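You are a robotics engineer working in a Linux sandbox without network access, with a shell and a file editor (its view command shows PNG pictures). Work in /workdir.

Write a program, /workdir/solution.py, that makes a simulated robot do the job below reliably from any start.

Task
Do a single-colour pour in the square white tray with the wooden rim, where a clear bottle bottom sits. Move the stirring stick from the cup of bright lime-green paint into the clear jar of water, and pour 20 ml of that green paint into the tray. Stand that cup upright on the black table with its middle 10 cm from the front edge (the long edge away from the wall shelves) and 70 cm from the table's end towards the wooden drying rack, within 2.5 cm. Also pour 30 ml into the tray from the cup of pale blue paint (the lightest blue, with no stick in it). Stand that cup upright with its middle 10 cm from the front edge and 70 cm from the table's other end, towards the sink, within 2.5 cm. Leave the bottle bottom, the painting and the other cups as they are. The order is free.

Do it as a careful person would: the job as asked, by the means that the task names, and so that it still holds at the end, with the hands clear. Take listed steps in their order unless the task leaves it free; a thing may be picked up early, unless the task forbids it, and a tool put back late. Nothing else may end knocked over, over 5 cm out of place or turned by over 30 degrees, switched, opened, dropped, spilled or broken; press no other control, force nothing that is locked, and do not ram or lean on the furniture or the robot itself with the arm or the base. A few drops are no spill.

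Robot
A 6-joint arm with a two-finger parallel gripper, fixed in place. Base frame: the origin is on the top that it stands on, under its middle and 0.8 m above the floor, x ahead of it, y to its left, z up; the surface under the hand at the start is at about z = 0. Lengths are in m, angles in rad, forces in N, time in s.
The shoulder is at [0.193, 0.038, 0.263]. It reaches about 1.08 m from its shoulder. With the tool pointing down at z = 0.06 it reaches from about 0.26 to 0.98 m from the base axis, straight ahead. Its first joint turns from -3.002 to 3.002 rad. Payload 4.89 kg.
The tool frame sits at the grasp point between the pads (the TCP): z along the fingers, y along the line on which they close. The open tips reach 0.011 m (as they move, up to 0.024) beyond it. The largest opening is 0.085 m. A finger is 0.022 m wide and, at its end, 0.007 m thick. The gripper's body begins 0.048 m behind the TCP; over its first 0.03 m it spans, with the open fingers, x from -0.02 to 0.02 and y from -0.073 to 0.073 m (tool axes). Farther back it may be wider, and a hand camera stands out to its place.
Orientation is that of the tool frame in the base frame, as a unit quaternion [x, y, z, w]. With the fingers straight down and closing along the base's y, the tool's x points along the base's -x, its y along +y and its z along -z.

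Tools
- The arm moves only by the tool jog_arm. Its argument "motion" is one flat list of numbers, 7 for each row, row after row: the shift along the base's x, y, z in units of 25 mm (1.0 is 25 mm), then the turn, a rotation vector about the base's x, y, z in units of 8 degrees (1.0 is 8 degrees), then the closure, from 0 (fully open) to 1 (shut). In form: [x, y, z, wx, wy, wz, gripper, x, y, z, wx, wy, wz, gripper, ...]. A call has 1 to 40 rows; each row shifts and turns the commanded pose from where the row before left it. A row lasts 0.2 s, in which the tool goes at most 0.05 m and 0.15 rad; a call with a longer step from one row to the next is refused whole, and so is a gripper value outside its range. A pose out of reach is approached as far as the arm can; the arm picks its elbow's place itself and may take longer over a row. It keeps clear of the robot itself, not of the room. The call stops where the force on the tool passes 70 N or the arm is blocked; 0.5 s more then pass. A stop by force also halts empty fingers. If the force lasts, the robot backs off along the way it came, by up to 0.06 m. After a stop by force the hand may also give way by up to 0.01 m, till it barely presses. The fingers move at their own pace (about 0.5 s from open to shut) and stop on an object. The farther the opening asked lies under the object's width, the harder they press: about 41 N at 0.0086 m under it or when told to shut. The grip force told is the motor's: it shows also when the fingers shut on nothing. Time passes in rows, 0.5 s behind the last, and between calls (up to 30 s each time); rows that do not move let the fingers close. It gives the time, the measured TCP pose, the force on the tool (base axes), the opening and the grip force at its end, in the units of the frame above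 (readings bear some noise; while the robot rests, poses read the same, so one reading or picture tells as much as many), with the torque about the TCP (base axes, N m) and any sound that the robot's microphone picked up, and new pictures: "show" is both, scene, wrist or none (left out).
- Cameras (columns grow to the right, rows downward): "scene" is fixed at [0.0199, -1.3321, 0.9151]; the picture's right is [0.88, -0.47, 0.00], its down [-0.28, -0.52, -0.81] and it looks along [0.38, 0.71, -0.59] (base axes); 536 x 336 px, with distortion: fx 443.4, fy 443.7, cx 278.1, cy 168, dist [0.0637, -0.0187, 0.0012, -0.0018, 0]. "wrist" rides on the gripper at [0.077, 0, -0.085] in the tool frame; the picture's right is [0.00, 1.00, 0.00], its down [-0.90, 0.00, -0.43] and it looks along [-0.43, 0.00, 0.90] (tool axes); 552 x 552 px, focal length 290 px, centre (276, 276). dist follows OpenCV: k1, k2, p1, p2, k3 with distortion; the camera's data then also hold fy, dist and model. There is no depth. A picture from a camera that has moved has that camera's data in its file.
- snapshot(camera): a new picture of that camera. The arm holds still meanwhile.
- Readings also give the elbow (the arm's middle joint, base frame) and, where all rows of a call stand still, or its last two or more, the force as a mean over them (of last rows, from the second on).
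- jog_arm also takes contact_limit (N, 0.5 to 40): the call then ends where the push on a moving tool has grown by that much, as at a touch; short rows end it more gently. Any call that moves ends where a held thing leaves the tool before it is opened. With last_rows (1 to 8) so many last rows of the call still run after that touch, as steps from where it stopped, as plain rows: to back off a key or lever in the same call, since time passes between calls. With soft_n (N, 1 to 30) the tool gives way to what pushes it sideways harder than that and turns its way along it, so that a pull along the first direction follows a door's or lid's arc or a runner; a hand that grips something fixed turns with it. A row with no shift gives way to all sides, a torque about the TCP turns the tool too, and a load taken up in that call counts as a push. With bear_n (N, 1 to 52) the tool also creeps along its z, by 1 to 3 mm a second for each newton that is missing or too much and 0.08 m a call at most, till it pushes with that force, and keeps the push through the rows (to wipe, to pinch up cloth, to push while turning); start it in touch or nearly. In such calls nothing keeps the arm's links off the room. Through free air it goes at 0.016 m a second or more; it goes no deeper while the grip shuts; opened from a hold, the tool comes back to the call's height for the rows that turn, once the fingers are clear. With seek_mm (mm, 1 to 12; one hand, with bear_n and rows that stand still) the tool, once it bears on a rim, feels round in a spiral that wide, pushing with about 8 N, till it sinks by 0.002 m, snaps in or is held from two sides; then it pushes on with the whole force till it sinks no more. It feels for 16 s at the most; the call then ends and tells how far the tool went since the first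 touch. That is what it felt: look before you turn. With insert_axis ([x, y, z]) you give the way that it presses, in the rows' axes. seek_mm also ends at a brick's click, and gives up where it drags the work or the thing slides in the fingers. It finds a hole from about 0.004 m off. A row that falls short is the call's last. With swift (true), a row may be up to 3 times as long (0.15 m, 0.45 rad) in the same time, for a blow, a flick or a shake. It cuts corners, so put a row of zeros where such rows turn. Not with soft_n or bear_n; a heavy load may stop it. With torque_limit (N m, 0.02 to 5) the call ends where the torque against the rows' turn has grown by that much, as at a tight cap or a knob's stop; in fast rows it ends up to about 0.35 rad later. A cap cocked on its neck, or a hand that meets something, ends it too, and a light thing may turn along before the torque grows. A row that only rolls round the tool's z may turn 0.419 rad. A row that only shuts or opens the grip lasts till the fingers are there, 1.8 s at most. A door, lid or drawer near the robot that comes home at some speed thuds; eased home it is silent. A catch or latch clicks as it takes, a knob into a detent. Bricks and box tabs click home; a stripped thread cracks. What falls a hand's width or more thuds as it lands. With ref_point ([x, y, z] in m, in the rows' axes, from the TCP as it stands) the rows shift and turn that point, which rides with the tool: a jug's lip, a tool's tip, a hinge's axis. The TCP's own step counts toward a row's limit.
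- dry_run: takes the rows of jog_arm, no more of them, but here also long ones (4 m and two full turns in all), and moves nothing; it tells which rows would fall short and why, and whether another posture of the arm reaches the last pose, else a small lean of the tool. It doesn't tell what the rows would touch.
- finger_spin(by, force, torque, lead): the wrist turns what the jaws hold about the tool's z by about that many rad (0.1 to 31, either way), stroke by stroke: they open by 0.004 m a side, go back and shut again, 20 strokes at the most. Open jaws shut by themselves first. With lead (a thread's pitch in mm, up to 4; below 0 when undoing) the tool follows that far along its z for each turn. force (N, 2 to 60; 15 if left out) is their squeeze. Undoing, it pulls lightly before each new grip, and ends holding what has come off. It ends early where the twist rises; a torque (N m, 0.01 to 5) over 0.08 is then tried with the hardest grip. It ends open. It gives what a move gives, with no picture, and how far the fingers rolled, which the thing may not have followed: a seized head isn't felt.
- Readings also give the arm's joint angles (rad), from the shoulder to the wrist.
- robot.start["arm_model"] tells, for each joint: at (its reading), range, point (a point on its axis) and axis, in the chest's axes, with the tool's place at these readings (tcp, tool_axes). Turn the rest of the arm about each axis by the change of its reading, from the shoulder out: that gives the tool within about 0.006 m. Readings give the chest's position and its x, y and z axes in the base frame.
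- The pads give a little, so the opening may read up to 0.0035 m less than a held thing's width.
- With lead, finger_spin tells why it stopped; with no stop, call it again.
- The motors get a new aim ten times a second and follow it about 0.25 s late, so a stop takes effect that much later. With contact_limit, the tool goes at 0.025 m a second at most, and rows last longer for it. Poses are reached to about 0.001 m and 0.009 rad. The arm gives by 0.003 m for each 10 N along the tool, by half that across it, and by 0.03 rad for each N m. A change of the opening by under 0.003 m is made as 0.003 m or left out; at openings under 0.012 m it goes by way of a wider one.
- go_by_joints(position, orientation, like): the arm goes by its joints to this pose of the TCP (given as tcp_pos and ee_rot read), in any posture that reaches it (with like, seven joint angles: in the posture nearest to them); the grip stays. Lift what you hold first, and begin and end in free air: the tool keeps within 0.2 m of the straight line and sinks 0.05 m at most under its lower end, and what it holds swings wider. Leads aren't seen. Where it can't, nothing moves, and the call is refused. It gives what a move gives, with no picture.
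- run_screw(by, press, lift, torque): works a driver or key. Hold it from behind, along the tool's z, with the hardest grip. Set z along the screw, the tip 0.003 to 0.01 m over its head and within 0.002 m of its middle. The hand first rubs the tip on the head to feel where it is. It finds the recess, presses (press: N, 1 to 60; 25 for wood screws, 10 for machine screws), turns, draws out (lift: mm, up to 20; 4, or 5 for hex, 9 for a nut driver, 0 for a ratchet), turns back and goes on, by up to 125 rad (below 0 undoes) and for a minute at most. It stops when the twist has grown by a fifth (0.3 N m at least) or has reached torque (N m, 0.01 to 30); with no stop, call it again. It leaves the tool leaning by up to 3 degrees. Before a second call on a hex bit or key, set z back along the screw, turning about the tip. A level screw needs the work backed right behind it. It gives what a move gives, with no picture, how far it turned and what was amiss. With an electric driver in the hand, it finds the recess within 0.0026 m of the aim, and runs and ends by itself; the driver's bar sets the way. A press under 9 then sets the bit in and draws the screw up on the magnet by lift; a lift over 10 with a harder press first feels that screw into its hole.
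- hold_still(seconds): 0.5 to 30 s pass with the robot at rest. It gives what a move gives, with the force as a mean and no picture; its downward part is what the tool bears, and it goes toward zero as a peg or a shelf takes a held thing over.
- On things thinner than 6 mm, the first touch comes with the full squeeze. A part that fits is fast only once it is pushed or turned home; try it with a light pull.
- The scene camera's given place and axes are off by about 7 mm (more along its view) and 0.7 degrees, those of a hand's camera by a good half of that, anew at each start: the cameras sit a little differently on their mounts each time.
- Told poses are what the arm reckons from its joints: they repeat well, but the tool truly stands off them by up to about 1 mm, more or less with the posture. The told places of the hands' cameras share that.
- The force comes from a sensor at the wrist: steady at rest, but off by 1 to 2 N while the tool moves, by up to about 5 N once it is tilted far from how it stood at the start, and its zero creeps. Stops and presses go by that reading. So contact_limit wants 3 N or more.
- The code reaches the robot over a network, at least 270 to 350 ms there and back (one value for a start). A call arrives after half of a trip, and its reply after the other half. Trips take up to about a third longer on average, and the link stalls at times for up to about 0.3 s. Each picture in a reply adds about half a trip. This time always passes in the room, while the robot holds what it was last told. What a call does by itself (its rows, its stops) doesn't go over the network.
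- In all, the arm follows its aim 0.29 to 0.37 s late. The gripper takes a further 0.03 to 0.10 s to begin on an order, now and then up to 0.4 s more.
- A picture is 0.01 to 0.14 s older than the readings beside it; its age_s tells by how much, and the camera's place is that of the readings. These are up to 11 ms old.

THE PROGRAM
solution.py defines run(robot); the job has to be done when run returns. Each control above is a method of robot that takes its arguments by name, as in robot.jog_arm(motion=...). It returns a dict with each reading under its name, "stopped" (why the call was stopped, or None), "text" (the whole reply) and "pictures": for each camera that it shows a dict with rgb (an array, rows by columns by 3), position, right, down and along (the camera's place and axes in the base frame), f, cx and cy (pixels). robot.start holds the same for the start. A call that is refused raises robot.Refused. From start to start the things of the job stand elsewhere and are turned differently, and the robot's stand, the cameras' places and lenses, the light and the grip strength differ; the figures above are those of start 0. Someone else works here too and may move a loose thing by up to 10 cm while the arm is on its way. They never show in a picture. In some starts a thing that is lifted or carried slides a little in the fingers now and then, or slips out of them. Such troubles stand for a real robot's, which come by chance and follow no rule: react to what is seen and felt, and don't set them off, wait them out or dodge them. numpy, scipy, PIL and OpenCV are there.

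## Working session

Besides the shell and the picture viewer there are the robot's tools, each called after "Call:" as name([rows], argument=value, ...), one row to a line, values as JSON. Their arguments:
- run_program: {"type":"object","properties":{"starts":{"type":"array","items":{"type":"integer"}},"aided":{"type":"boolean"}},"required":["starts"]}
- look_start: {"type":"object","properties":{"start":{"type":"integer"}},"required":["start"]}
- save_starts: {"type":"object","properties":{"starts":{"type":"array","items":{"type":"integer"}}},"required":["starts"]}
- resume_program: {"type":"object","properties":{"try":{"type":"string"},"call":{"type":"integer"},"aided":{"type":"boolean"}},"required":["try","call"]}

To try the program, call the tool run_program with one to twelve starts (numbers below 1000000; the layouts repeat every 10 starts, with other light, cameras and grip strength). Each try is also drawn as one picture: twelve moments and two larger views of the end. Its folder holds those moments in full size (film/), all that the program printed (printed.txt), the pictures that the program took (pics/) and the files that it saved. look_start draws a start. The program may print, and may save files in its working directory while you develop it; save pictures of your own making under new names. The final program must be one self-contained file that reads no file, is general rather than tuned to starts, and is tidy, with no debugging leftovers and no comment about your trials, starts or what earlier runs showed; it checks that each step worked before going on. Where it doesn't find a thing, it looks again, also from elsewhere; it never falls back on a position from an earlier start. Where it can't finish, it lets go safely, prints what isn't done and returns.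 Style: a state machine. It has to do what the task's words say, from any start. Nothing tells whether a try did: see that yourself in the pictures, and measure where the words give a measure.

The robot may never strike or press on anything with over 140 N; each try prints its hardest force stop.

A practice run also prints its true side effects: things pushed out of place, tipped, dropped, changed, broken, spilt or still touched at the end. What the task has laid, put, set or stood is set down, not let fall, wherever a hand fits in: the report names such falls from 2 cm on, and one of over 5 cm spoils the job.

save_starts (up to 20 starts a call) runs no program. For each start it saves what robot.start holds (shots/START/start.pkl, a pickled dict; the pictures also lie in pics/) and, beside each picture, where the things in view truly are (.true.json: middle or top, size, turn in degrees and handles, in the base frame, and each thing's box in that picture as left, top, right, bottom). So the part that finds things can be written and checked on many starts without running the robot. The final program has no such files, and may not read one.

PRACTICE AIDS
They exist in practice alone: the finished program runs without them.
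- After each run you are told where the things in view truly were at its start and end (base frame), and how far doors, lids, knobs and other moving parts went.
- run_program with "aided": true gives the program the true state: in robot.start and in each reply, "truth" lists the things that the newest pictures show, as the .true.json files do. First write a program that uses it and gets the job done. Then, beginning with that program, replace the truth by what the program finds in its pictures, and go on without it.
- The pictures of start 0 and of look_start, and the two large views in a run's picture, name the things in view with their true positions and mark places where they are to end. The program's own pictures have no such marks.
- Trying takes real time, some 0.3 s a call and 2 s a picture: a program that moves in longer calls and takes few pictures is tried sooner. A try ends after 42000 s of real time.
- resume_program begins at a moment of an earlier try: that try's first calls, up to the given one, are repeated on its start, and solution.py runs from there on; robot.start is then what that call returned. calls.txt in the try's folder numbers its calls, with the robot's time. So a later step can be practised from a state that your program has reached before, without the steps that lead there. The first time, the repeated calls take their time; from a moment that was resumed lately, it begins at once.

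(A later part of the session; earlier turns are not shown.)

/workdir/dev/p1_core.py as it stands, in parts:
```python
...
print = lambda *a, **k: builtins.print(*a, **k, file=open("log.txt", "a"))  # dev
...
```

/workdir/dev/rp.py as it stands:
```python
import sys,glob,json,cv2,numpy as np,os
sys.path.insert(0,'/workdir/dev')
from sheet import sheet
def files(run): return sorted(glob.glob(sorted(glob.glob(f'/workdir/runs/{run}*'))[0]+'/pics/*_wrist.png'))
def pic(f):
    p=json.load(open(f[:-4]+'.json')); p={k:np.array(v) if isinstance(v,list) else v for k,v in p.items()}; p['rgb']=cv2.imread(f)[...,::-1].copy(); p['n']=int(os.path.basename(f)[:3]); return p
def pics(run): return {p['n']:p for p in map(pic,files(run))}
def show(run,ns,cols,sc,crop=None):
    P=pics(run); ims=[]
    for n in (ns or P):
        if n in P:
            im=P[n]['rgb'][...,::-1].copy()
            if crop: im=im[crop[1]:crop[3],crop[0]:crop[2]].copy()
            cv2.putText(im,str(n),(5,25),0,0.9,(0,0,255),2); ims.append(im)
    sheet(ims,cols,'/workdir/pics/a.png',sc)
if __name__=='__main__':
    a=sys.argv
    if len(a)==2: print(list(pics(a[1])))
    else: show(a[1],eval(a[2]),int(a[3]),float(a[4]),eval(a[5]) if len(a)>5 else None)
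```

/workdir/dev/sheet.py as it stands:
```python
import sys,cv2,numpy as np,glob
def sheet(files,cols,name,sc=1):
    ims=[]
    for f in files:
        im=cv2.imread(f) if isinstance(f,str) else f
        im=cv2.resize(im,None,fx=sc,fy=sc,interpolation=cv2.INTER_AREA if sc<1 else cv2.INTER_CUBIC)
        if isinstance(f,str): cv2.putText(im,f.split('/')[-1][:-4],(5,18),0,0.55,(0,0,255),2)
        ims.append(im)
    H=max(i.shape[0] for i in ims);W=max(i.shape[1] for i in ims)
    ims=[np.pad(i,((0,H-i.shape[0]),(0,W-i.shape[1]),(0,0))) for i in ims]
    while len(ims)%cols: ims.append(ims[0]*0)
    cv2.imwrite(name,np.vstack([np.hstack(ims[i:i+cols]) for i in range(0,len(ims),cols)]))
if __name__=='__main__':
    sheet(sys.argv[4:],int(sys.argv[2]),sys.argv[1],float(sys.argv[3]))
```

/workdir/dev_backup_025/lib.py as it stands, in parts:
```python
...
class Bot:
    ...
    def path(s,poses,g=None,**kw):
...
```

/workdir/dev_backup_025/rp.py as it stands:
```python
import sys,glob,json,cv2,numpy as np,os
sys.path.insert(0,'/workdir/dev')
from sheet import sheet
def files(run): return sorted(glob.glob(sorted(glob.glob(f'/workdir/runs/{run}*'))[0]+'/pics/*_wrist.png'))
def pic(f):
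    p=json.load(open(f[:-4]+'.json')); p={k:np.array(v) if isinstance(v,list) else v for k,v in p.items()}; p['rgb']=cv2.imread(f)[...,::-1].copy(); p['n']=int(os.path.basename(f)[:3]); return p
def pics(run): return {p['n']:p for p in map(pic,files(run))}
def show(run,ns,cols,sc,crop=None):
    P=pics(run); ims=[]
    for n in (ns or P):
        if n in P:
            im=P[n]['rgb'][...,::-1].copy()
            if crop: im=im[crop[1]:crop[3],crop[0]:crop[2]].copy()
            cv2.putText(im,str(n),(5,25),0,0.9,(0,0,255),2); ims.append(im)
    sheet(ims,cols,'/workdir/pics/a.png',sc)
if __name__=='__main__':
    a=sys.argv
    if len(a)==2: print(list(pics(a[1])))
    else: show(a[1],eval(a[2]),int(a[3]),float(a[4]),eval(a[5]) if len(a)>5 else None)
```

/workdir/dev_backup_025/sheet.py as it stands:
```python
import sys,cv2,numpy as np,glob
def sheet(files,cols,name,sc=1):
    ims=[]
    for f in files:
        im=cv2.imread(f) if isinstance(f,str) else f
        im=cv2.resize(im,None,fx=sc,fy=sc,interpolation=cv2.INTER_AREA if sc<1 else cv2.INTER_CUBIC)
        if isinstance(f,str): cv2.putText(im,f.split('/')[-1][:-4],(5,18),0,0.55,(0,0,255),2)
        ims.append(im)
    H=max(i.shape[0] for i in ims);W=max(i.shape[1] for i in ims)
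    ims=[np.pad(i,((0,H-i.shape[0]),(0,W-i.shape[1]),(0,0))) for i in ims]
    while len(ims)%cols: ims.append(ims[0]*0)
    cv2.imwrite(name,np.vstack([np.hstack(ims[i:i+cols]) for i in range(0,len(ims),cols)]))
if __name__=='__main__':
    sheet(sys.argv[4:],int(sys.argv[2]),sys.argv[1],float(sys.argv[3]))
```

```bash
cd /workdir; sed -n 1385,1820p solution.py
```

```text
@dataclass(frozen=True)
class Manner:
    """How a paint runs from the cup."""
    pace: float         # the rate of tilting that keeps it running slowly
    after_run: float    # what still reaches the tray once the cup swings back
    lag: float          # and for how many seconds its flow adds to that
    least: float        # the least that a new start of the flow brings


THIN = Manner(pace=0.3 * DEG, after_run=0.0, lag=0.5, least=4.5)
THICK = Manner(pace=0.45 * DEG, after_run=1.5, lag=1.0, least=3.5)


class Gauge:
    """Tells how much has been poured from one cup.

    Thin paint drains off the tilting cup's floor and lies flat, so its shoreline in the cup tells the amount.
    Thick paint leaves a film on that floor, but spreads evenly in the tray, so its puddle's area tells it.
    """

    def __init__(self):
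        self.manner = None                  # known once the paint runs
        self.films, self.fills = [], []     # read until then
        self.readings = []

    def _watch(self, view, held, puddle):
        """Reads the tilting cup till paint shows in the tray or has plainly left the cup."""
        self.films.append(film_on_floor(view, held))
        self.fills.append(paint_in_cup(view, held))
        coated = sum(film > 0.3 for film in self.films) >= 3
        drained = (not coated and self.films[-1] < -0.15 and len(self.fills) > 6
                   and max(self.fills[-2:]) < np.median(self.fills) - 5)
        if puddle > 0.0003 or drained:
            self.manner = THICK if coated else THIN

    def read(self, view, held, puddle):
        """The amount poured, from a view of the held cup and the puddle's area."""
        if self.manner is None:
            self._watch(view, held, puddle)
        if self.manner is None:
            return 0.0
        if self.manner is THIN:
            self.readings.append(np.median(self.fills) - paint_in_cup(view, held))
            borne_out = np.median(self.readings[-3:])
        else:
            self.readings.append(1e6 * PUDDLE_DEPTH * puddle)
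            borne_out = min(sorted(self.readings)[-2:])     # glare can hide a puddle, but it never shrinks
        return float(max(self.readings[-1], borne_out))


# ---------------------------------------------------------------- the state machine

@dataclass(eq=False)
class Chore:
    """A part of the job: what it asks, the state that begins it, and how it stands."""
    wording: str
    first_state: object
    done: bool = False
    troubles: int = 0


@dataclass(eq=False)
class Portion:
    """One paint: which cup, how much, and where it is to stand."""
    name: str
    choose: object
    volume: float
    gauge: object
    towards_sink: bool
    poured: float = 0.0
    measured_out: bool = False
    puddle: object = None
    cup: object = None


class Job:
    """Each state is a method that does one step, checks it and returns the next state."""

    PATIENCE = 6

    def __init__(self, robot):
        self.arm = Arm(robot)
        self.scene = Scene(self.arm)
        self.surveying = self.chore = Chore("finding the things", self.survey)
        self.moving_stick = Chore("moving the stick into the jar", self.pick_stick)
        portions = (Portion("green", lime_green, GREEN_ML, Gauge(), towards_sink=False),
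                    Portion("pale blue", pale_blue, BLUE_ML, Gauge(), towards_sink=True))
        self.portions = {Chore(f"pouring from the {portion.name} cup and standing it in its place", self.pick_cup):
                         portion for portion in portions}
        self.reviewing = Chore("the last look at the result", self.review)
        self.chores = [self.surveying, self.moving_stick, *self.portions, self.reviewing]
        self.hold = self.stick_grip = None
        self.landing = self.yaw = self.tilt = None      # of the pour that is under way

    @property
    def portion(self):
        return self.portions[self.chore]

    def run(self):
        state = self.choose_chore
        while state:
            try:
                state = state()
            except (Trouble, ValueError, IndexError) as trouble:     # the latter two from fits that found nothing
                print(f"{state.__name__}: {trouble}")
                self.chore.troubles += 1
                state = self.recover if self.chore.troubles < self.PATIENCE + 4 else self.report

    def choose_chore(self):
        for chore in self.chores if self.surveying.done else [self.surveying]:
            if not chore.done and chore.troubles < self.PATIENCE:
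                self.chore, self.scene.retries = chore, chore.troubles
                return chore.first_state
        return self.report

    def survey(self):
        self.scene.survey()
        views = self.scene.find_jar() + self.scene.find_cup(lime_green)[1]
        calibrate(self.scene.lens, self.scene.overviews + views, [cup.place for cup in self.scene.cups])
        self.scene.measure_table()
        self.surveying.done = True
        return self.choose_chore

    # The stick.

    def pick_stick(self):
        arm, scene = self.arm, self.scene
        cup, _ = scene.find_cup(lime_green)
        if cup.stick is None:
            return self.check_stick
        frame, tool = stick_frame(cup.stick), hand_spheres(STICK_GAP)
        for grip in stick_grips():
            pinch = frame @ grip
            near = shifted(pinch, -0.06 * pinch[:3, 2])
            out = shifted(pinch, -0.06 * cup.stick.down)
            lift = straight(pinch, out) + straight(out, shifted(out, (CARRY_HEIGHT - 0.05) * UP))
            if (scene.room(cup).clearance(straight(near, pinch) + lift, tool) > 0.005
                    and next(jar_paths(scene.jar, grip, scene.room(scene.jar)), None)
                    and (path := arm.route(near, scene.room(), hand_spheres(FULL_GAP)))):
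                break
        else:
            raise Trouble("the stick can't be reached")
        arm.follow(path)
        self.check_cup_unmoved(cup)
        arm.set_gap(STICK_GAP)
        arm.follow([pinch], step=0.008)
        arm.set_gap(0)
        self.stick_grip = grip
        arm.follow(lift, step=0.012)
        if not self.holds_stick():
            raise Trouble("the fingers have missed the stick")
        cup.stick, cup.bare = None, True
        return self.put_stick

    def check_cup_unmoved(self, cup):
        fit = fit_rim(self.scene.snap(), cup.place)
        if fit is None or flat_distance(fit[0], cup.place) > 0.005:
            raise Trouble("the cup has been moved")
        cup.place = fit[0]

    def holds_stick(self):
        return self.stick_grip is not None and self.arm.gap > 0.001

    def check_stick_held(self):
        """Looks at the stick in the fingers and notes how it lies there now; returns the view."""
        view, pose = self.scene.snap(), self.arm.pose
        if not self.holds_stick():
            raise Trouble("the stick is not in the fingers")
        frame = pose @ np.linalg.inv(self.stick_grip)
        stick = stick_in_hand(view, frame)
        if stick:
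            swing = np.arcsin(stick.down @ frame[:3, 0])
            self.stick_grip = make_pose(np.zeros(3), turn([0, -swing, 0])) @ self.stick_grip
        return view

    def put_stick(self):
        arm, scene = self.arm, self.scene
        for _ in range(4):
            tool = np.concatenate([hand_spheres(0), stick_spheres(self.stick_grip)])
            paths = list(jar_paths(scene.jar, self.stick_grip, scene.room(scene.jar)))
            paths.sort(key=lambda path: np.abs(arm.kinematics.joints(path[0]) - arm.joints).sum())
            descent, path = next(((descent, path) for descent in paths
                                  if (path := arm.route(descent[0], scene.room(), tool, 0.008))), (None, None))
            if path is None:
                raise Trouble("the jar can't be reached")
            arm.follow(path, step=0.03, step_turn=0.1)
            aimed, grip = scene.jar, self.stick_grip
            jar = scene.jar_near([self.check_stick_held()], aimed, 0.35)
            if jar is None:
                raise Trouble("the jar is not under the stick")
            scene.jar = jar
            feet = [apply(np.linalg.inv(g), STICK_LENGTH * UP) for g in (grip, self.stick_grip)]
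            if flat_distance(jar, aimed) < 0.007 and np.linalg.norm(feet[0] - feet[1]) < 0.01:
                break
        else:
            raise Trouble("the stick does not come to hang over the jar")
        arm.follow([shifted(descent[-1], 0.015 * UP)], step=0.012)
        arm.touch(shifted(descent[-1], -0.004 * UP), 3)
        self.open_and_rise()
        return self.check_stick

    def check_stick(self):
        stick = stick_in_jar(self.scene.find_jar(), self.scene.jar)
        if stick is None:
            raise Trouble("the stick does not show in the jar")
        self.moving_stick.done = True
        return self.choose_chore

    # The cups.

    def goal(self, portion):
        table = self.scene.table
        return table.point(table.length - FROM_END if portion.towards_sink else FROM_END, FROM_FRONT)

    def pour_spots(self, hold):
        portion, tray = self.portion, self.scene.tray
        taken = [apply(tray.frame, other.puddle.landing) for other in self.portions.values()
                 if other is not portion and other.puddle]
        for landing, yaw in hold.pour_spots(tray, self.scene.room(portion.cup), taken):
            if portion.poured < 1 or flat_distance(landing, apply(tray.frame, portion.puddle.landing)) < 0.03:
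                yield landing, yaw

    def pick_cup(self):
        arm, scene, portion = self.arm, self.scene, self.portion
        portion.cup = cup = scene.find_cup(portion.choose)[0]
        if cup.stick:
            raise Trouble("there is a stick in the cup")
        room, tool = scene.room(cup), hand_spheres(FULL_GAP)
        for hold in map(CupHold, np.array([50, 45, 55, 40, 60]) * DEG):
            if (hold.standing_yaws(self.goal(portion), room)
                    and (portion.measured_out or next(self.pour_spots(hold), None))):
                yaw, path = next(((yaw, path) for yaw in hold.standing_yaws(cup.place, room) if (path := arm.route(
                    hold.upright(at_height(cup.place, 0.09), yaw), scene.room(), tool))), (None, None))
                if path:
                    break
        else:
            raise Trouble("the cup can't be reached")
        arm.follow(path)
        self.check_cup_unmoved(cup)
        arm.follow([hold.upright(at_height(cup.place, 0.07), yaw), hold.upright(cup.place, yaw)], step=0.012)
        arm.set_gap(2 * RIM_INNER - 0.0055)
        self.tighten()
        self.hold = hold
        self.check_cup_held()
        arm.follow([shifted(arm.aim, CARRY_HEIGHT * UP)], step=0.012)
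        self.check_cup_held()
        return self.stand_cup if portion.measured_out else self.find_tray

    def tighten(self):
        """Closes the fingers by small steps till they hold the thin cup firmly."""
        for _ in range(3):
            if self.arm.squeeze < FIRM_GRIP:
                self.arm.set_gap(self.arm.asked_gap - 0.0032)

    def holds_cup(self):
        return self.hold is not None and self.arm.squeeze > 3

    def see_held_cup(self):
        """A view with the held cup masked out, and that cup as it shows there."""
        view, pose = self.scene.snap(), self.arm.pose
        held = held_cup(view, self.hold.cup_pose(pose))
        if held is None or not self.holds_cup():
            raise Trouble("the cup is not in the fingers as it was taken")
        self.tighten()
        view.hide(self.hold.outline(pose))
        return view, held

    def check_cup_held(self):
        """Looks at the cup in the fingers and notes how it lies there now; returns the view."""
        view, held = self.see_held_cup()
        self.hold.grip = np.linalg.inv(held.pose) @ self.arm.pose
        return view

    def carry(self, goals):
        """Carries the upright cup to the first of these (label, pose) pairs that it can; returns the label."""
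        room, tool = self.scene.room(self.portion.cup), self.hold.spheres()
        for label, pose in goals:
            if room.clearance([pose], tool) > 0.008 and (path := self.arm.level_route(self.arm.aim, pose, room, tool)):
                self.arm.follow(path, step=0.03, step_turn=0.1)
                return label
        raise Trouble("there is no way to carry the cup")

    def find_tray(self):
        scene, hold = self.scene, self.hold
        now = azimuth(hold.cup_pose(self.arm.aim)[:3, 0])
        yaws = sorted(np.arange(0, 360, 15) * DEG, key=lambda yaw: abs(wrap(yaw - now)))
        for distance in (0.25, 0.3, 0.22):
            above = at_height(scene.tray.place, CARRY_HEIGHT + 0.03)
            yaw = self.carry((yaw, hold.upright(above - distance * heading(yaw), yaw)) for yaw in yaws)
            tray = find_tray([self.check_cup_held()], scene.tray.place, 0.3)
            if tray:
                tray.yaw = scene.tray.yaw + wrap(4 * (tray.yaw - scene.tray.yaw)) / 4
                scene.tray = tray
                return self.aim_cup
            yaws = [other for other in yaws if abs(wrap(other - yaw)) > 40 * DEG]
        raise Trouble("the tray was not found")

    def aim_cup(self):
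        """Carries the cup over a corner of the tray and tilts it as far as is sure to leave the paint inside."""
        hold = self.hold
        self.landing, self.yaw = self.carry((spot, shifted(hold.tilted(*spot, 0), RAISED))
                                            for spot in self.pour_spots(hold))
        self.portion.puddle, self.tilt = Puddle(apply(np.linalg.inv(self.scene.tray.frame), self.landing)), 0.0
        self.check_cup_held()
        self.swing(FIRST_TILT, 0.08)
        if rim_share(self.see_held_cup()[0], self.scene.tray) < 0.8:
            raise Trouble("the tray is not under the cup")
        return self.pour

    def swing(self, tilt, step_turn):
        path = [self.hold.tilted(self.landing, self.yaw, between) for between in np.linspace(self.tilt, tilt, 12)]
        self.arm.follow(path, 0.012, step_turn)
        self.tilt = tilt

    def measure(self):
        portion, (view, held) = self.portion, self.see_held_cup()
        return portion.gauge.read(view, held, portion.puddle.area(view, self.scene.tray, portion.cup))

    def pour(self):
        """Tilts the cup on slowly, till what is poured and what will still follow make up the amount."""
        portion, flows, span = self.portion, [0.0], 1.5
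        while self.tilt < LAST_TILT:
            manner, left = portion.gauge.manner, portion.volume - portion.poured
            if manner is None:
                pace = (1.5 if self.tilt < 53 * DEG else 0.55) * DEG
            elif (left < manner.after_run + (manner.lag + span / 2) * flows[-1]
                  or (max(flows[-2:]) < 0.2 and left < manner.least - 1)):
                break
            else:
                pace = manner.pace if flows[-1] < 1.6 else 0.0
            clock = self.arm.reading["time"]
            self.swing(self.tilt + pace * min(span, 2.5), 0.15)
            before, portion.poured = portion.poured, self.measure()
            span = self.arm.reading["time"] - clock
            flows.append(max(0.0, (portion.poured - before) / span))
        return self.check_amount

    def check_amount(self):
        """Swings the cup back, measures once the paint has come to rest, and pours on if too little has run."""
        portion, reached, readings = self.portion, self.tilt, []
        for back in np.array([12, 14, 16, 18]) * DEG:
            self.swing(reached - back, 0.1)
            readings.append(self.measure())
        portion.poured = float(np.median(readings[1:]))
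        if portion.volume - portion.poured > (portion.gauge.manner or THICK).least and reached < LAST_TILT:
            self.swing(reached, 0.04)
            return self.pour
        portion.measured_out = True
        self.swing(0, 0.08)
        self.arm.follow([shifted(self.arm.aim, RAISED)], step=0.02)
        return self.stand_cup

    def stand_cup(self):
        """Stands the held cup in its place; after much trouble, back where it was taken from."""
        arm, hold, cup = self.arm, self.hold, self.portion.cup
        place = self.goal(self.portion) if self.chore.troubles < self.PATIENCE else cup.place
        yaw = self.carry((yaw, hold.upright(at_height(place, CARRY_HEIGHT), yaw))
                         for yaw in hold.standing_yaws(place, self.scene.room(cup)))
        self.check_cup_held()
        arm.follow([hold.upright(at_height(place, 0.01), yaw)], step=0.015)
        touched = arm.touch(hold.upright(at_height(place, -0.01), yaw), 4)
        if not touched:
            raise Trouble("the cup does not meet the table")
        cup.place = place
        self.open_and_rise()
        return self.check_cup

    def check_cup(self):
        portion = self.portion
        fit = fit_rim(self.scene.snap(), portion.cup.place)
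        if fit is None:
            self.scene.inspect(portion.cup)
        else:
            portion.cup.place = fit[0]
        if not self.in_place(portion):
            raise Trouble("the cup stands off its place")
        self.chore.done = portion.measured_out
        return self.choose_chore

    def in_place(self, portion):
        return flat_distance(portion.cup.place, self.goal(portion)) < 0.6 * PLACE_TOLERANCE

    # Getting free, and the end.

    def open_and_rise(self):
        arm = self.arm
        arm.set_gap(STICK_GAP if arm.gap < 0.04 else FULL_GAP)
        self.hold = self.stick_grip = None
        arm.rise(min(TRAVEL_HEIGHT, arm.aim[2, 3] + 0.1))
        arm.set_gap(FULL_GAP)

    def recover(self):
        """Brings the hand up and clear; what it still holds is then taken to its place."""
        arm = self.arm
        if self.chore.troubles > self.PATIENCE + 1 and (self.holds_cup() or self.holds_stick()):
            return self.let_go
        if self.holds_cup():
            cup = self.hold.cup_pose(arm.aim)
            upright = self.hold.upright(at_height(cup[:3, 3], CARRY_HEIGHT), azimuth(cup[:3, 1]) - np.pi / 2)
            arm.follow([upright], 0.012, 0.08)
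            return self.stand_cup
        if self.holds_stick():
            arm.rise(CARRY_HEIGHT + STICK_LENGTH + 0.03)
            self.scene.find_jar(load=stick_spheres(self.stick_grip))
            return self.put_stick
        self.open_and_rise()
        return self.choose_chore

    def let_go(self):
        """Lowers what is held till it rests on something, and only then opens the fingers."""
        self.arm.touch(make_pose(at_height(self.arm.aim[:3, 3], 0.03), self.arm.aim[:3, :3]), 4)
        self.open_and_rise()
        return self.choose_chore

    def review(self):
        """Looks once more at the cups that are in their places, since someone may have moved one."""
        for chore, portion in self.portions.items():
            if chore.done:
                self.scene.inspect(portion.cup)
                if not self.in_place(portion):
                    chore.done = False
                    raise Trouble(f"the {portion.name} cup is no longer in its place")
        self.reviewing.done = True
        return self.choose_chore

    def report(self):
        for chore in self.chores:
            if not chore.done:
                print(f"Not done: {chore.wording}.")
        for portion in self.portions.values():
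            print(f"Poured about {portion.poured:.0f} of {portion.volume:.0f} ml of the {portion.name} paint.")


def run(robot):
    Job(robot).run()
```

```bash
cd /workdir; python3 dev/rp.py 030_start38 '[165,190,200,206,210,214,218,220,222,224,226,228,230,232,234,236,238,240,245,251]' 5 0.55
```

```text
(no output)
```

View /workdir/pics/a.png

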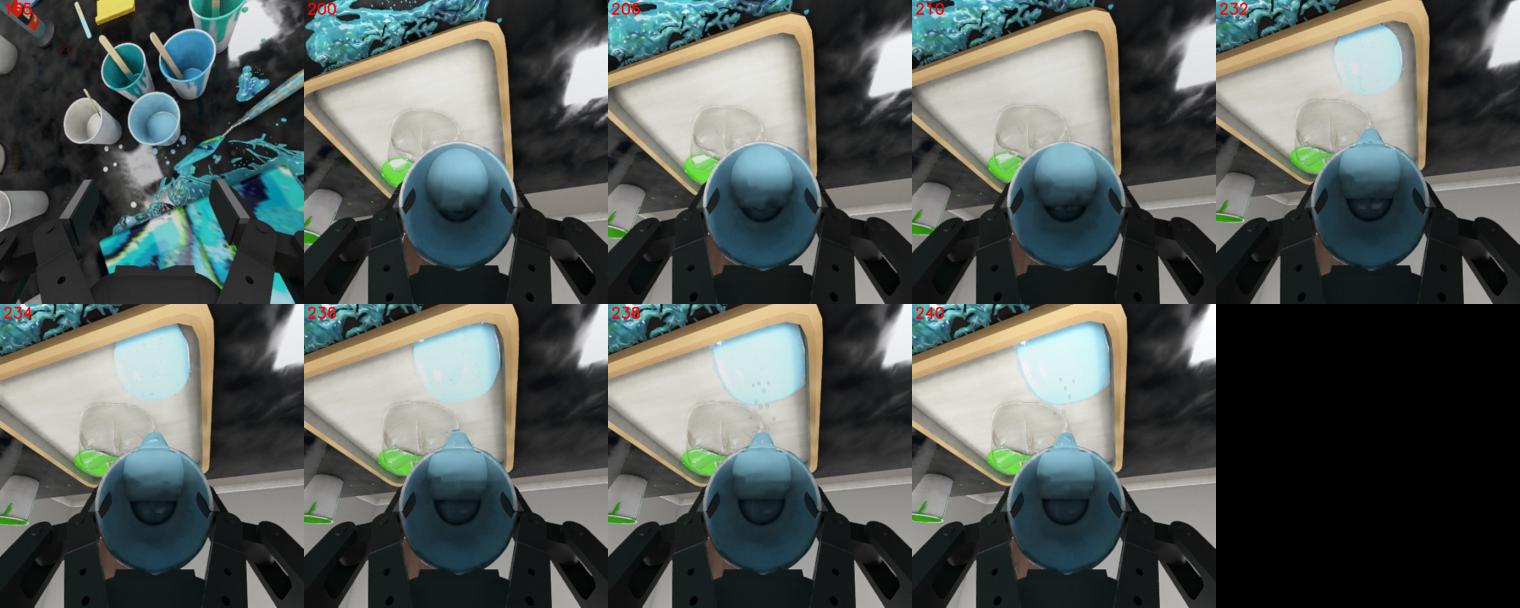

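```bash
cd /workdir; python3 dev/rp.py 030_start38; python3 - <<'E'
import sys; sys.path.insert(0,'dev')
import rp
P=list(rp.pics('030_start38'))
ns=[n for n in P if n>=226]
print(ns)
rp.show('030_start38',ns,6,0.47)
E
```

```text
[0, 2, 5, 7, 10, 13, 16, 18, 21, 23, 26, 28, 31, 39, 49, 51, 54, 56, 59, 65, 67, 70, 72, 75, 77, 79, 81, 83, 86, 88, 90, 92, 94, 97, 99, 101, 103, 105, 107, 110, 112, 114, 116, 118, 121, 123, 125, 127, 129, 131, 134, 136, 138, 140, 142, 144, 147, 149, 151, 156, 162, 165, 167, 169, 175, 177, 179, 183, 185, 187, 189, 191, 193, 196, 198, 200, 202, 204, 206, 208, 210, 213, 215, 217, 219, 221, 223, 225, 227, 229, 232, 234, 236, 238, 240, 242, 244, 246, 248, 250, 253, 255, 257, 259, 261, 263, 265, 267, 269, 271, 277, 284, 286, 288, 290, 293]
[227, 229, 232, 234, 236, 238, 240, 242, 244, 246, 248, 250, 253, 255, 257, 259, 261, 263, 265, 267, 269, 271, 277, 284, 286, 288, 290, 293]
```

View /workdir/pics/a.png

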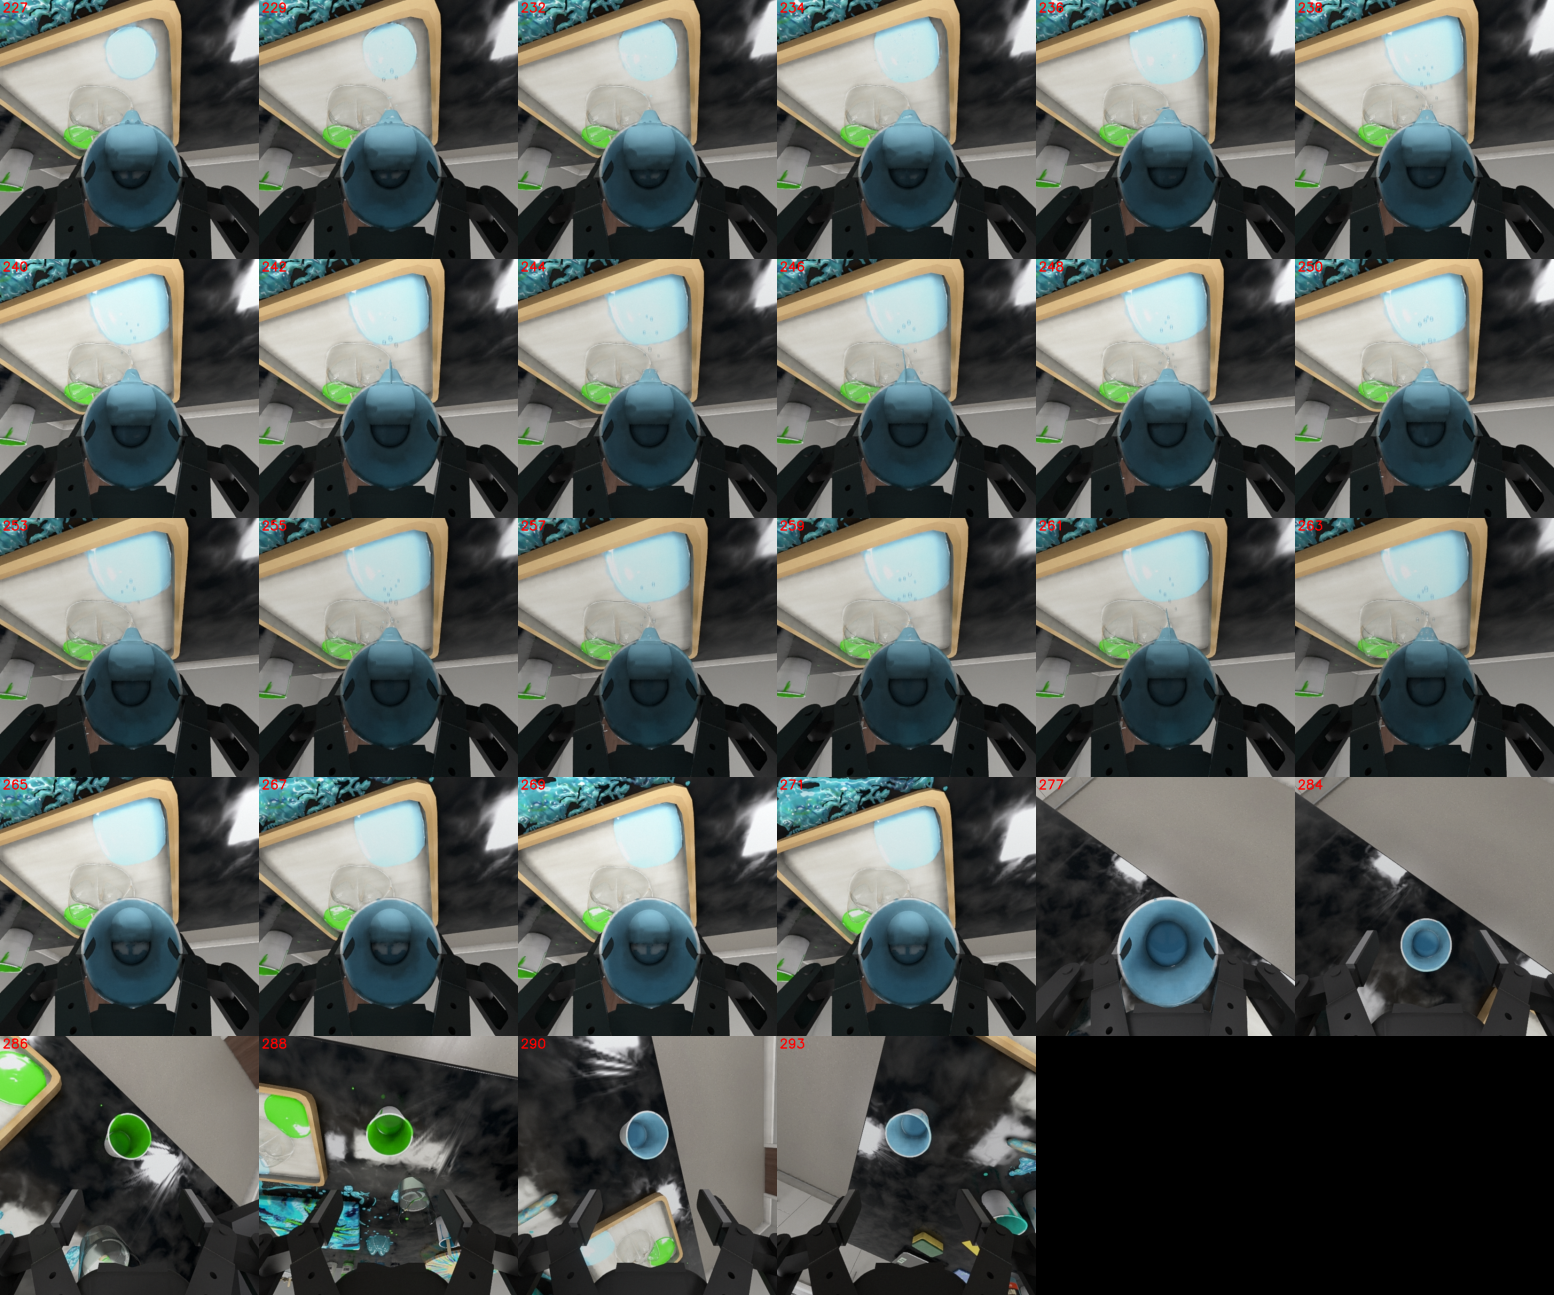

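```bash
cd /workdir; cat dev/dump.py; python3 - <<'E'
import sys; sys.path.insert(0,'dev')
import rp, cv2, numpy as np
from sheet import sheet
jars={30:(0.401,-0.364),33:(0.448,-0.213),36:(0.4,-0.159),38:(0.379,-0.203)}
sel={30:[50,53],33:[67,70],36:[51,54],38:[51,54]}
ims=[]
for s in jars:
    P=rp.pics(f'030_start{s}')
    for n in sel[s]:
        p=P[n]; d=np.array([*jars[s],0.06])-p['position']
        u=p['cx']+p['f']*d@p['right']/(d@p['along']); v=p['cy']+p['f']*d@p['down']/(d@p['along'])
        u=int(np.clip(u,110,442)); v=int(np.clip(v,110,442))
        im=cv2.resize(p['rgb'][v-110:v+110,u-110:u+110,::-1],None,fx=1.6,fy=1.6,interpolation=cv2.INTER_CUBIC)
        cv2.putText(im,f'{s}:{n}',(5,25),0,0.8,(0,0,255),2); ims.append(im)
sheet(ims,4,'/workdir/pics/a.png',1.0)
E
```

```text
import sys
sys.path.insert(0,'/workdir/dev')
from lib import *
D=np.radians
def run(robot):
    b=Bot(robot); b.g=0.33
    R=b.R; yaw=np.arctan2(R[1,2],R[0,2]); f=np.array([np.cos(yaw),np.sin(yaw),0])
    lip_t=tool(yaw,D(50)).T@(f*0.034+[0,0,0.021]); lip=b.p+R@lip_t
    def P(t):
        Rt=tool(yaw,D(50+t)); return np.array([lip[0],lip[1],lip[2]-(lip[2]-0.11)*min(1,t/60)])-Rt@lip_t,Rt
    b.path([P(x) for x in list(np.linspace(0,60,15)[1:])+list(np.linspace(60,112,60)[1:])])
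    b.hold(25); b.snap()
```

View /workdir/pics/a.png

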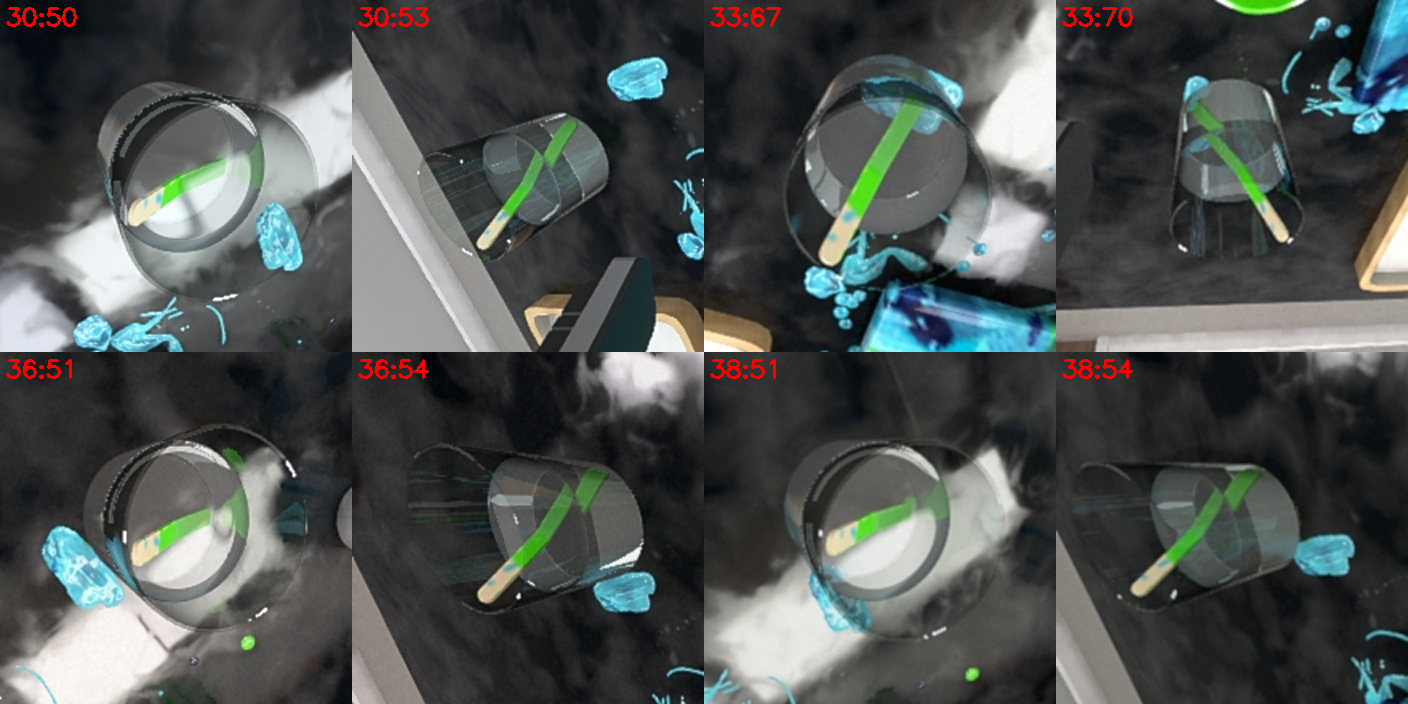

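```bash
cd /workdir; cp solution.py dev/final_030.py; cat dev/tail_dump.py; sed -n 312,428p solution.py; sed -n 1328,1384p solution.py; sed -n 140,170p runs/030_start38/calls.txt; head -5 runs/030_start38/calls.txt
```

```text
MODE = "REST"
WHICH = "pale blue"


class Calib(Job):
    def find_tray(self):
        if MODE == "ALL":
            self.portion.measured_out = True
            return self.stand_cup
        return Job.find_tray(self)

    def stand_cup(self):
        p = self.portion
        if p.measured_out and not getattr(p, "dumped", False) and p.name in WHICH:
            p.dumped = True
            arm, hold, scene = self.arm, self.hold, self.scene
            self.check_cup_held()
            room, tool = scene.room(p.cup), hold.spheres()
            raised = (CARRY_HEIGHT - POUR_HEIGHT) * UP

            def spots():
                for u, d in ((0.65, 0.5), (0.68, 0.46), (0.6, 0.52), (0.6, 0.09), (0.55, 0.09), (0.7, 0.09), (1.18, 0.09), (1.28, 0.09)):
                    landing = scene.table.point(u, d)
                    if flat_distance(landing, scene.tray.place) < 0.19 or any(flat_distance(landing, c.place) < 0.09 for c in scene.cups if c is not p.cup):
                        continue
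                    for yaw in np.arange(0, 360, 10) * DEG:
                        path = [shifted(hold.tilted(landing, yaw, t), 0.02 * UP) for t in np.linspace(0, 112 * DEG, 24)]
                        if room.clearance([shifted(path[0], raised), *path], tool, 0.005) > 0.004:
                            yield (landing, yaw), shifted(path[0], raised)
            landing, yaw = self.carry(spots())
            sw = lambda a, b, st: arm.follow([shifted(hold.tilted(landing, yaw, t * DEG), 0.02 * UP) for t in np.linspace(a, b, 20)], 0.012, st)
            sw(0, 55, 0.08)
            sw(55, 112, 0.015)
            arm.reading = arm.robot.hold_still(seconds=25)
            scene.snap()
            sw(112, 0, 0.08)
            arm.follow([shifted(arm.aim, raised)], step=0.02)
        return Job.stand_cup(self)

    def choose_chore(self):
        if MODE == "ALL":
            for chore, p in self.portions.items():
                if p.name not in WHICH:
                    chore.done = True
            self.moving_stick.done |= "green" not in WHICH
        return Job.choose_chore(self)

    def review(self):
        self.reviewing.done = True
        return self.choose_chore


def run(robot):
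    Calib(robot).run()
    builtins.print(*[l[:70] for l in open('log.txt') if ': ' in l][-5:])
class Arm:
    """Sends paths to the robot and keeps track of the pose that it was told to take."""

    def __init__(self, robot):
        self.robot, self.reading = robot, robot.start
        self.kinematics = Kinematics(robot.start)
        self.aim, self.asked_gap = self.pose, FULL_GAP

    @property
    def pose(self):
        return make_pose(self.reading["tcp_pos"], Rotation.from_quat(self.reading["ee_rot"]).as_matrix())

    @property
    def joints(self):
        return np.array(self.reading["joint angles"])[self.kinematics.used]

    @property
    def gap(self):
        return self.reading["finger_gap"]

    @property
    def squeeze(self):
        return self.reading["grasp_force"]

    def jog(self, poses, **options):
        """One row to each pose. Returns why the robot stopped early, or None."""
        closure = np.interp(self.asked_gap, [0, 0.025, 0.042, 0.060, 0.068, FULL_GAP], [1, 0.7, 0.5, 0.3, 0.2, 0])
        for first in range(0, len(poses), 40):
            motion = []
            for pose in poses[first:first + 40]:
                motion += [*(pose[:3, 3] - self.aim[:3, 3]) / 0.025,
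                           *turn_between(self.aim, pose) / (8 * DEG), closure]
                self.aim = pose
            try:
                self.reading = self.robot.jog_arm(motion=[float(x) for x in motion], **options)
            except self.robot.Refused as refusal:
                self.aim = self.pose
                raise Trouble(f"a move was refused: {refusal}") from refusal
            miss, miss_turn = self.pose[:3, 3] - self.aim[:3, 3], turn_between(self.aim, self.pose)
            if self.reading["stopped"] or np.linalg.norm(miss) > 0.008 or np.linalg.norm(miss_turn) > 0.05:
                self.aim = self.pose
                return self.reading["stopped"] or "the arm fell short"
            self.aim = make_pose(self.aim[:3, 3] + 0.2 * miss, turn(0.2 * miss_turn) @ self.aim[:3, :3])
        return None

    def follow(self, path, step=0.04, step_turn=0.12):
        stopped = self.jog(timed_rows([self.aim, *path], step, step_turn))
        if stopped:
            raise Trouble(f"a move ended early: {stopped}")

    def touch(self, pose, force):
        """Creeps towards a pose till the push grows by this force; tells whether it did."""
        return self.jog(timed_rows([self.aim, pose], 0.0015, 0.02), contact_limit=force) is not None

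    def rise(self, height):
        """Goes up till the TCP is this high, drawing in towards the base where the reach requires it."""
        way, inward = max(0.0, height - self.aim[2, 3]), -heading(azimuth(self.aim[:3, 3]))
        goals = [shifted(self.aim, way * (UP + share * inward)) for share in (0, 0.25, 0.5, 1)]
        self.follow([next(filter(self.kinematics.reaches, goals), goals[-1])], step=0.015)

    def set_gap(self, gap):
        self.asked_gap = gap
        self.jog([self.aim])

    def route(self, goal, room, tool, margin=0.015):
        """A clear path to a pose through joint space, or None; if need be it goes higher or turns the base apart."""
        kinematics, here = self.kinematics, self.aim
        if not kinematics.reaches(here):
            here = kinematics.poses(np.clip(self.joints, kinematics.low + 0.02, kinematics.high - 0.02))[0]
        for base_turns, height in product(("along", "first", "last"), (0.0, TRAVEL_HEIGHT, TRAVEL_HEIGHT + 0.12)):
            start, end = (shifted(p, UP * max(0, height - p[2, 3])) for p in (here, goal))
            a, b = kinematics.joints([start, end])
            if np.isnan([a, b]).any():
                continue
            between = {"along": [], "first": [np.append(b[0], a[1:])], "last": [np.append(a[0], b[1:])]}
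            stops = [a, *between[base_turns], b]
            swing = list(kinematics.poses(np.concatenate(
                [np.linspace(p, q, 2 + int(np.abs(q - p).max() / 0.04)) for p, q in zip(stops, stops[1:])])))
            rise, fall = straight(here, start), straight(end, goal)
            if room.clearance(swing, tool) >= margin and room.clearance(fall, tool) >= 0 and kinematics.reaches(rise):
                return rise + swing + fall
        return None

    def level_route(self, start, goal, room, tool, margin=0.008):
        """A clear path round the base on which the tool turns about the upright alone, or None."""
        twist = turn_between(start, goal)[2]
        a, b = start[:3, 3], goal[:3, 3]
        t = np.linspace(0, 1, 50)
        for detour in (0, 0.12, 0.25, 0.4, -0.12):
            radius = (1 - t) * np.hypot(*a[:2]) + t * np.hypot(*b[:2]) - detour * np.minimum(1, 2 * np.sin(np.pi * t))
            points = (radius[:, None] * heading((1 - t) * azimuth(a) + t * azimuth(b))
                      + np.outer((1 - t) * a[2] + t * b[2], UP))
            for angle in (twist, twist - np.copysign(2 * np.pi, twist)):
                path = [make_pose(point, spin @ start[:3, :3]) for point, spin in zip(points, axis_turns(2, t * angle))]
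                if room.clearance(path[2:], tool) >= margin:
                    return path + [goal]
        return None

    def viewpoint(self, place, target, room, tool, roll_from=None):
        """The easiest tool pose that has the camera at this place and the target above the fingers."""
        sight = unit(target - place)
        level = unit(np.cross(sight, UP + [1e-3, 0, 0]))
        upright = np.column_stack([level, np.cross(sight, level), sight])
        poses, above = [], (12 if self.gap > 0.04 else 25) * DEG
        for roll in np.arange(0, 360, 15) * DEG:
            axes = upright @ turn([0, 0, roll]) @ turn([-above, 0, 0]) @ CAMERA_AXES.T
            poses.append(make_pose(place - axes @ CAMERA_PLACE, axes))
        q = self.kinematics.joints(poses)
        wanted = self.joints if roll_from is None else np.append(self.joints[:5], roll_from)
        effort = np.nan_to_num(np.abs(q - wanted) @ [1, 1, 1, 1, 1, 0.7], nan=np.inf)
        for i in np.argsort(effort)[:np.isfinite(effort).sum()]:
            if room.clearance([poses[i]], tool) >= 0.025:
                return poses[i]
        return None


# ---------------------------------------------------------------- pictures


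class CupHold:
    """A cup between the fingers. Its frame lies under its foot, with x towards the lip that pours."""

    def __init__(self, pitch):
        self.grip = make_pose(GRIP_HEIGHT * UP, tool_axes(0, pitch))

    def cup_pose(self, tool_pose):
        return tool_pose @ np.linalg.inv(self.grip)

    def upright(self, foot, yaw):
        return make_pose(foot, turn(yaw * UP)) @ self.grip

    def tilted(self, landing, yaw, tilt):
        """The tool's pose that has the lip over the landing point."""
        axes = turn(yaw * UP) @ turn([0, tilt, 0])
        lip = np.array([RIM_MIDDLE, 0, CUP_HEIGHT])
        drop = max(0, (axes @ (lip - [CUP_FOOT, 0, 0]))[2])
        return make_pose(at_height(landing, POUR_HEIGHT + drop) - axes @ lip, axes) @ self.grip

    def outline(self, tool_pose):
        rings = [(RIM_OUTER + 0.003) * circle(24) + CUP_HEIGHT * UP, (CUP_FOOT + 0.003) * circle(24)]
        return apply(self.cup_pose(tool_pose), np.concatenate(rings))

    def spheres(self):
        """The hand and the cup, in the tool's axes."""
        rings = [(radius - 0.008) * circle(10) + z * UP for radius, z in ((0.025, 0.006), (0.03, 0.04), (0.036, 0.074))]
        centres = apply(np.linalg.inv(self.grip), np.concatenate(rings))
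        return np.concatenate([hand_spheres(2 * RIM_INNER), np.column_stack([centres, np.full(len(centres), 0.008)])])

    def standing_yaws(self, place, room):
        """Headings with which the open hand can go down round a cup at this place, the freest first."""
        options = []
        for yaw in np.arange(0, 360, 7.5) * DEG:
            path = straight(self.upright(at_height(place, CARRY_HEIGHT), yaw), self.upright(place, yaw))
            gap = room.clearance(path, hand_spheres(FULL_GAP), floor=0)
            if gap > 0.002:
                options.append((min(gap, 0.02) - 0.001 * abs(abs(wrap(yaw - azimuth(place))) - 50 * DEG), yaw))
        return [yaw for _, yaw in sorted(options, reverse=True)]

    def pour_spots(self, tray, room, taken):
        """Landing points and headings along the tray's diagonals that the arm can pour at, far from those taken."""
        def closeness(landing):
            return -round(min((flat_distance(landing, other) for other in taken), default=0), 1)

        tool = self.spheres()
        for skew in sorted(np.arange(-75, 91, 15) * DEG, key=lambda skew: abs(skew - DEG)):
            for landing in sorted(tray.corners(LANDING), key=closeness):
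                if all(flat_distance(landing, other) > 1.8 * LANDING for other in taken):
                    for yaw in azimuth(tray.place - landing) + skew + np.array([0, np.pi]):
                        path = [self.tilted(landing, yaw, tilt) for tilt in np.linspace(0, LAST_TILT, 21)]
                        if room.clearance([shifted(path[0], RAISED), *path], tool) > 0.008:
                            yield landing, yaw


# ---------------------------------------------------------------- measuring what is poured
140 261.6 s snapshot
141 264.0 s jog_arm
142 264.3 s snapshot
143 267.8 s jog_arm
144 268.1 s snapshot
145 271.3 s jog_arm
146 272.8 s jog_arm
147 274.1 s jog_arm
148 275.3 s jog_arm
149 275.6 s snapshot
150 279.6 s jog_arm
151 280.0 s snapshot
152 284.9 s jog_arm
153 285.2 s snapshot
154 294.7 s jog_arm
155 297.1 s jog_arm
156 297.4 s snapshot
157 302.1 s jog_arm
158 302.5 s snapshot
159 303.9 s jog_arm
160 304.2 s snapshot
161 305.8 s jog_arm
162 306.1 s snapshot
163 308.0 s jog_arm
164 308.3 s snapshot
165 310.2 s jog_arm
166 310.5 s snapshot
167 312.1 s jog_arm
168 312.5 s snapshot
169 314.1 s jog_arm
170 314.4 s snapshot
1 4.1 s jog_arm
2 4.4 s snapshot
3 7.7 s jog_arm
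4 8.0 s snapshot
5 11.2 s jog_arm
```

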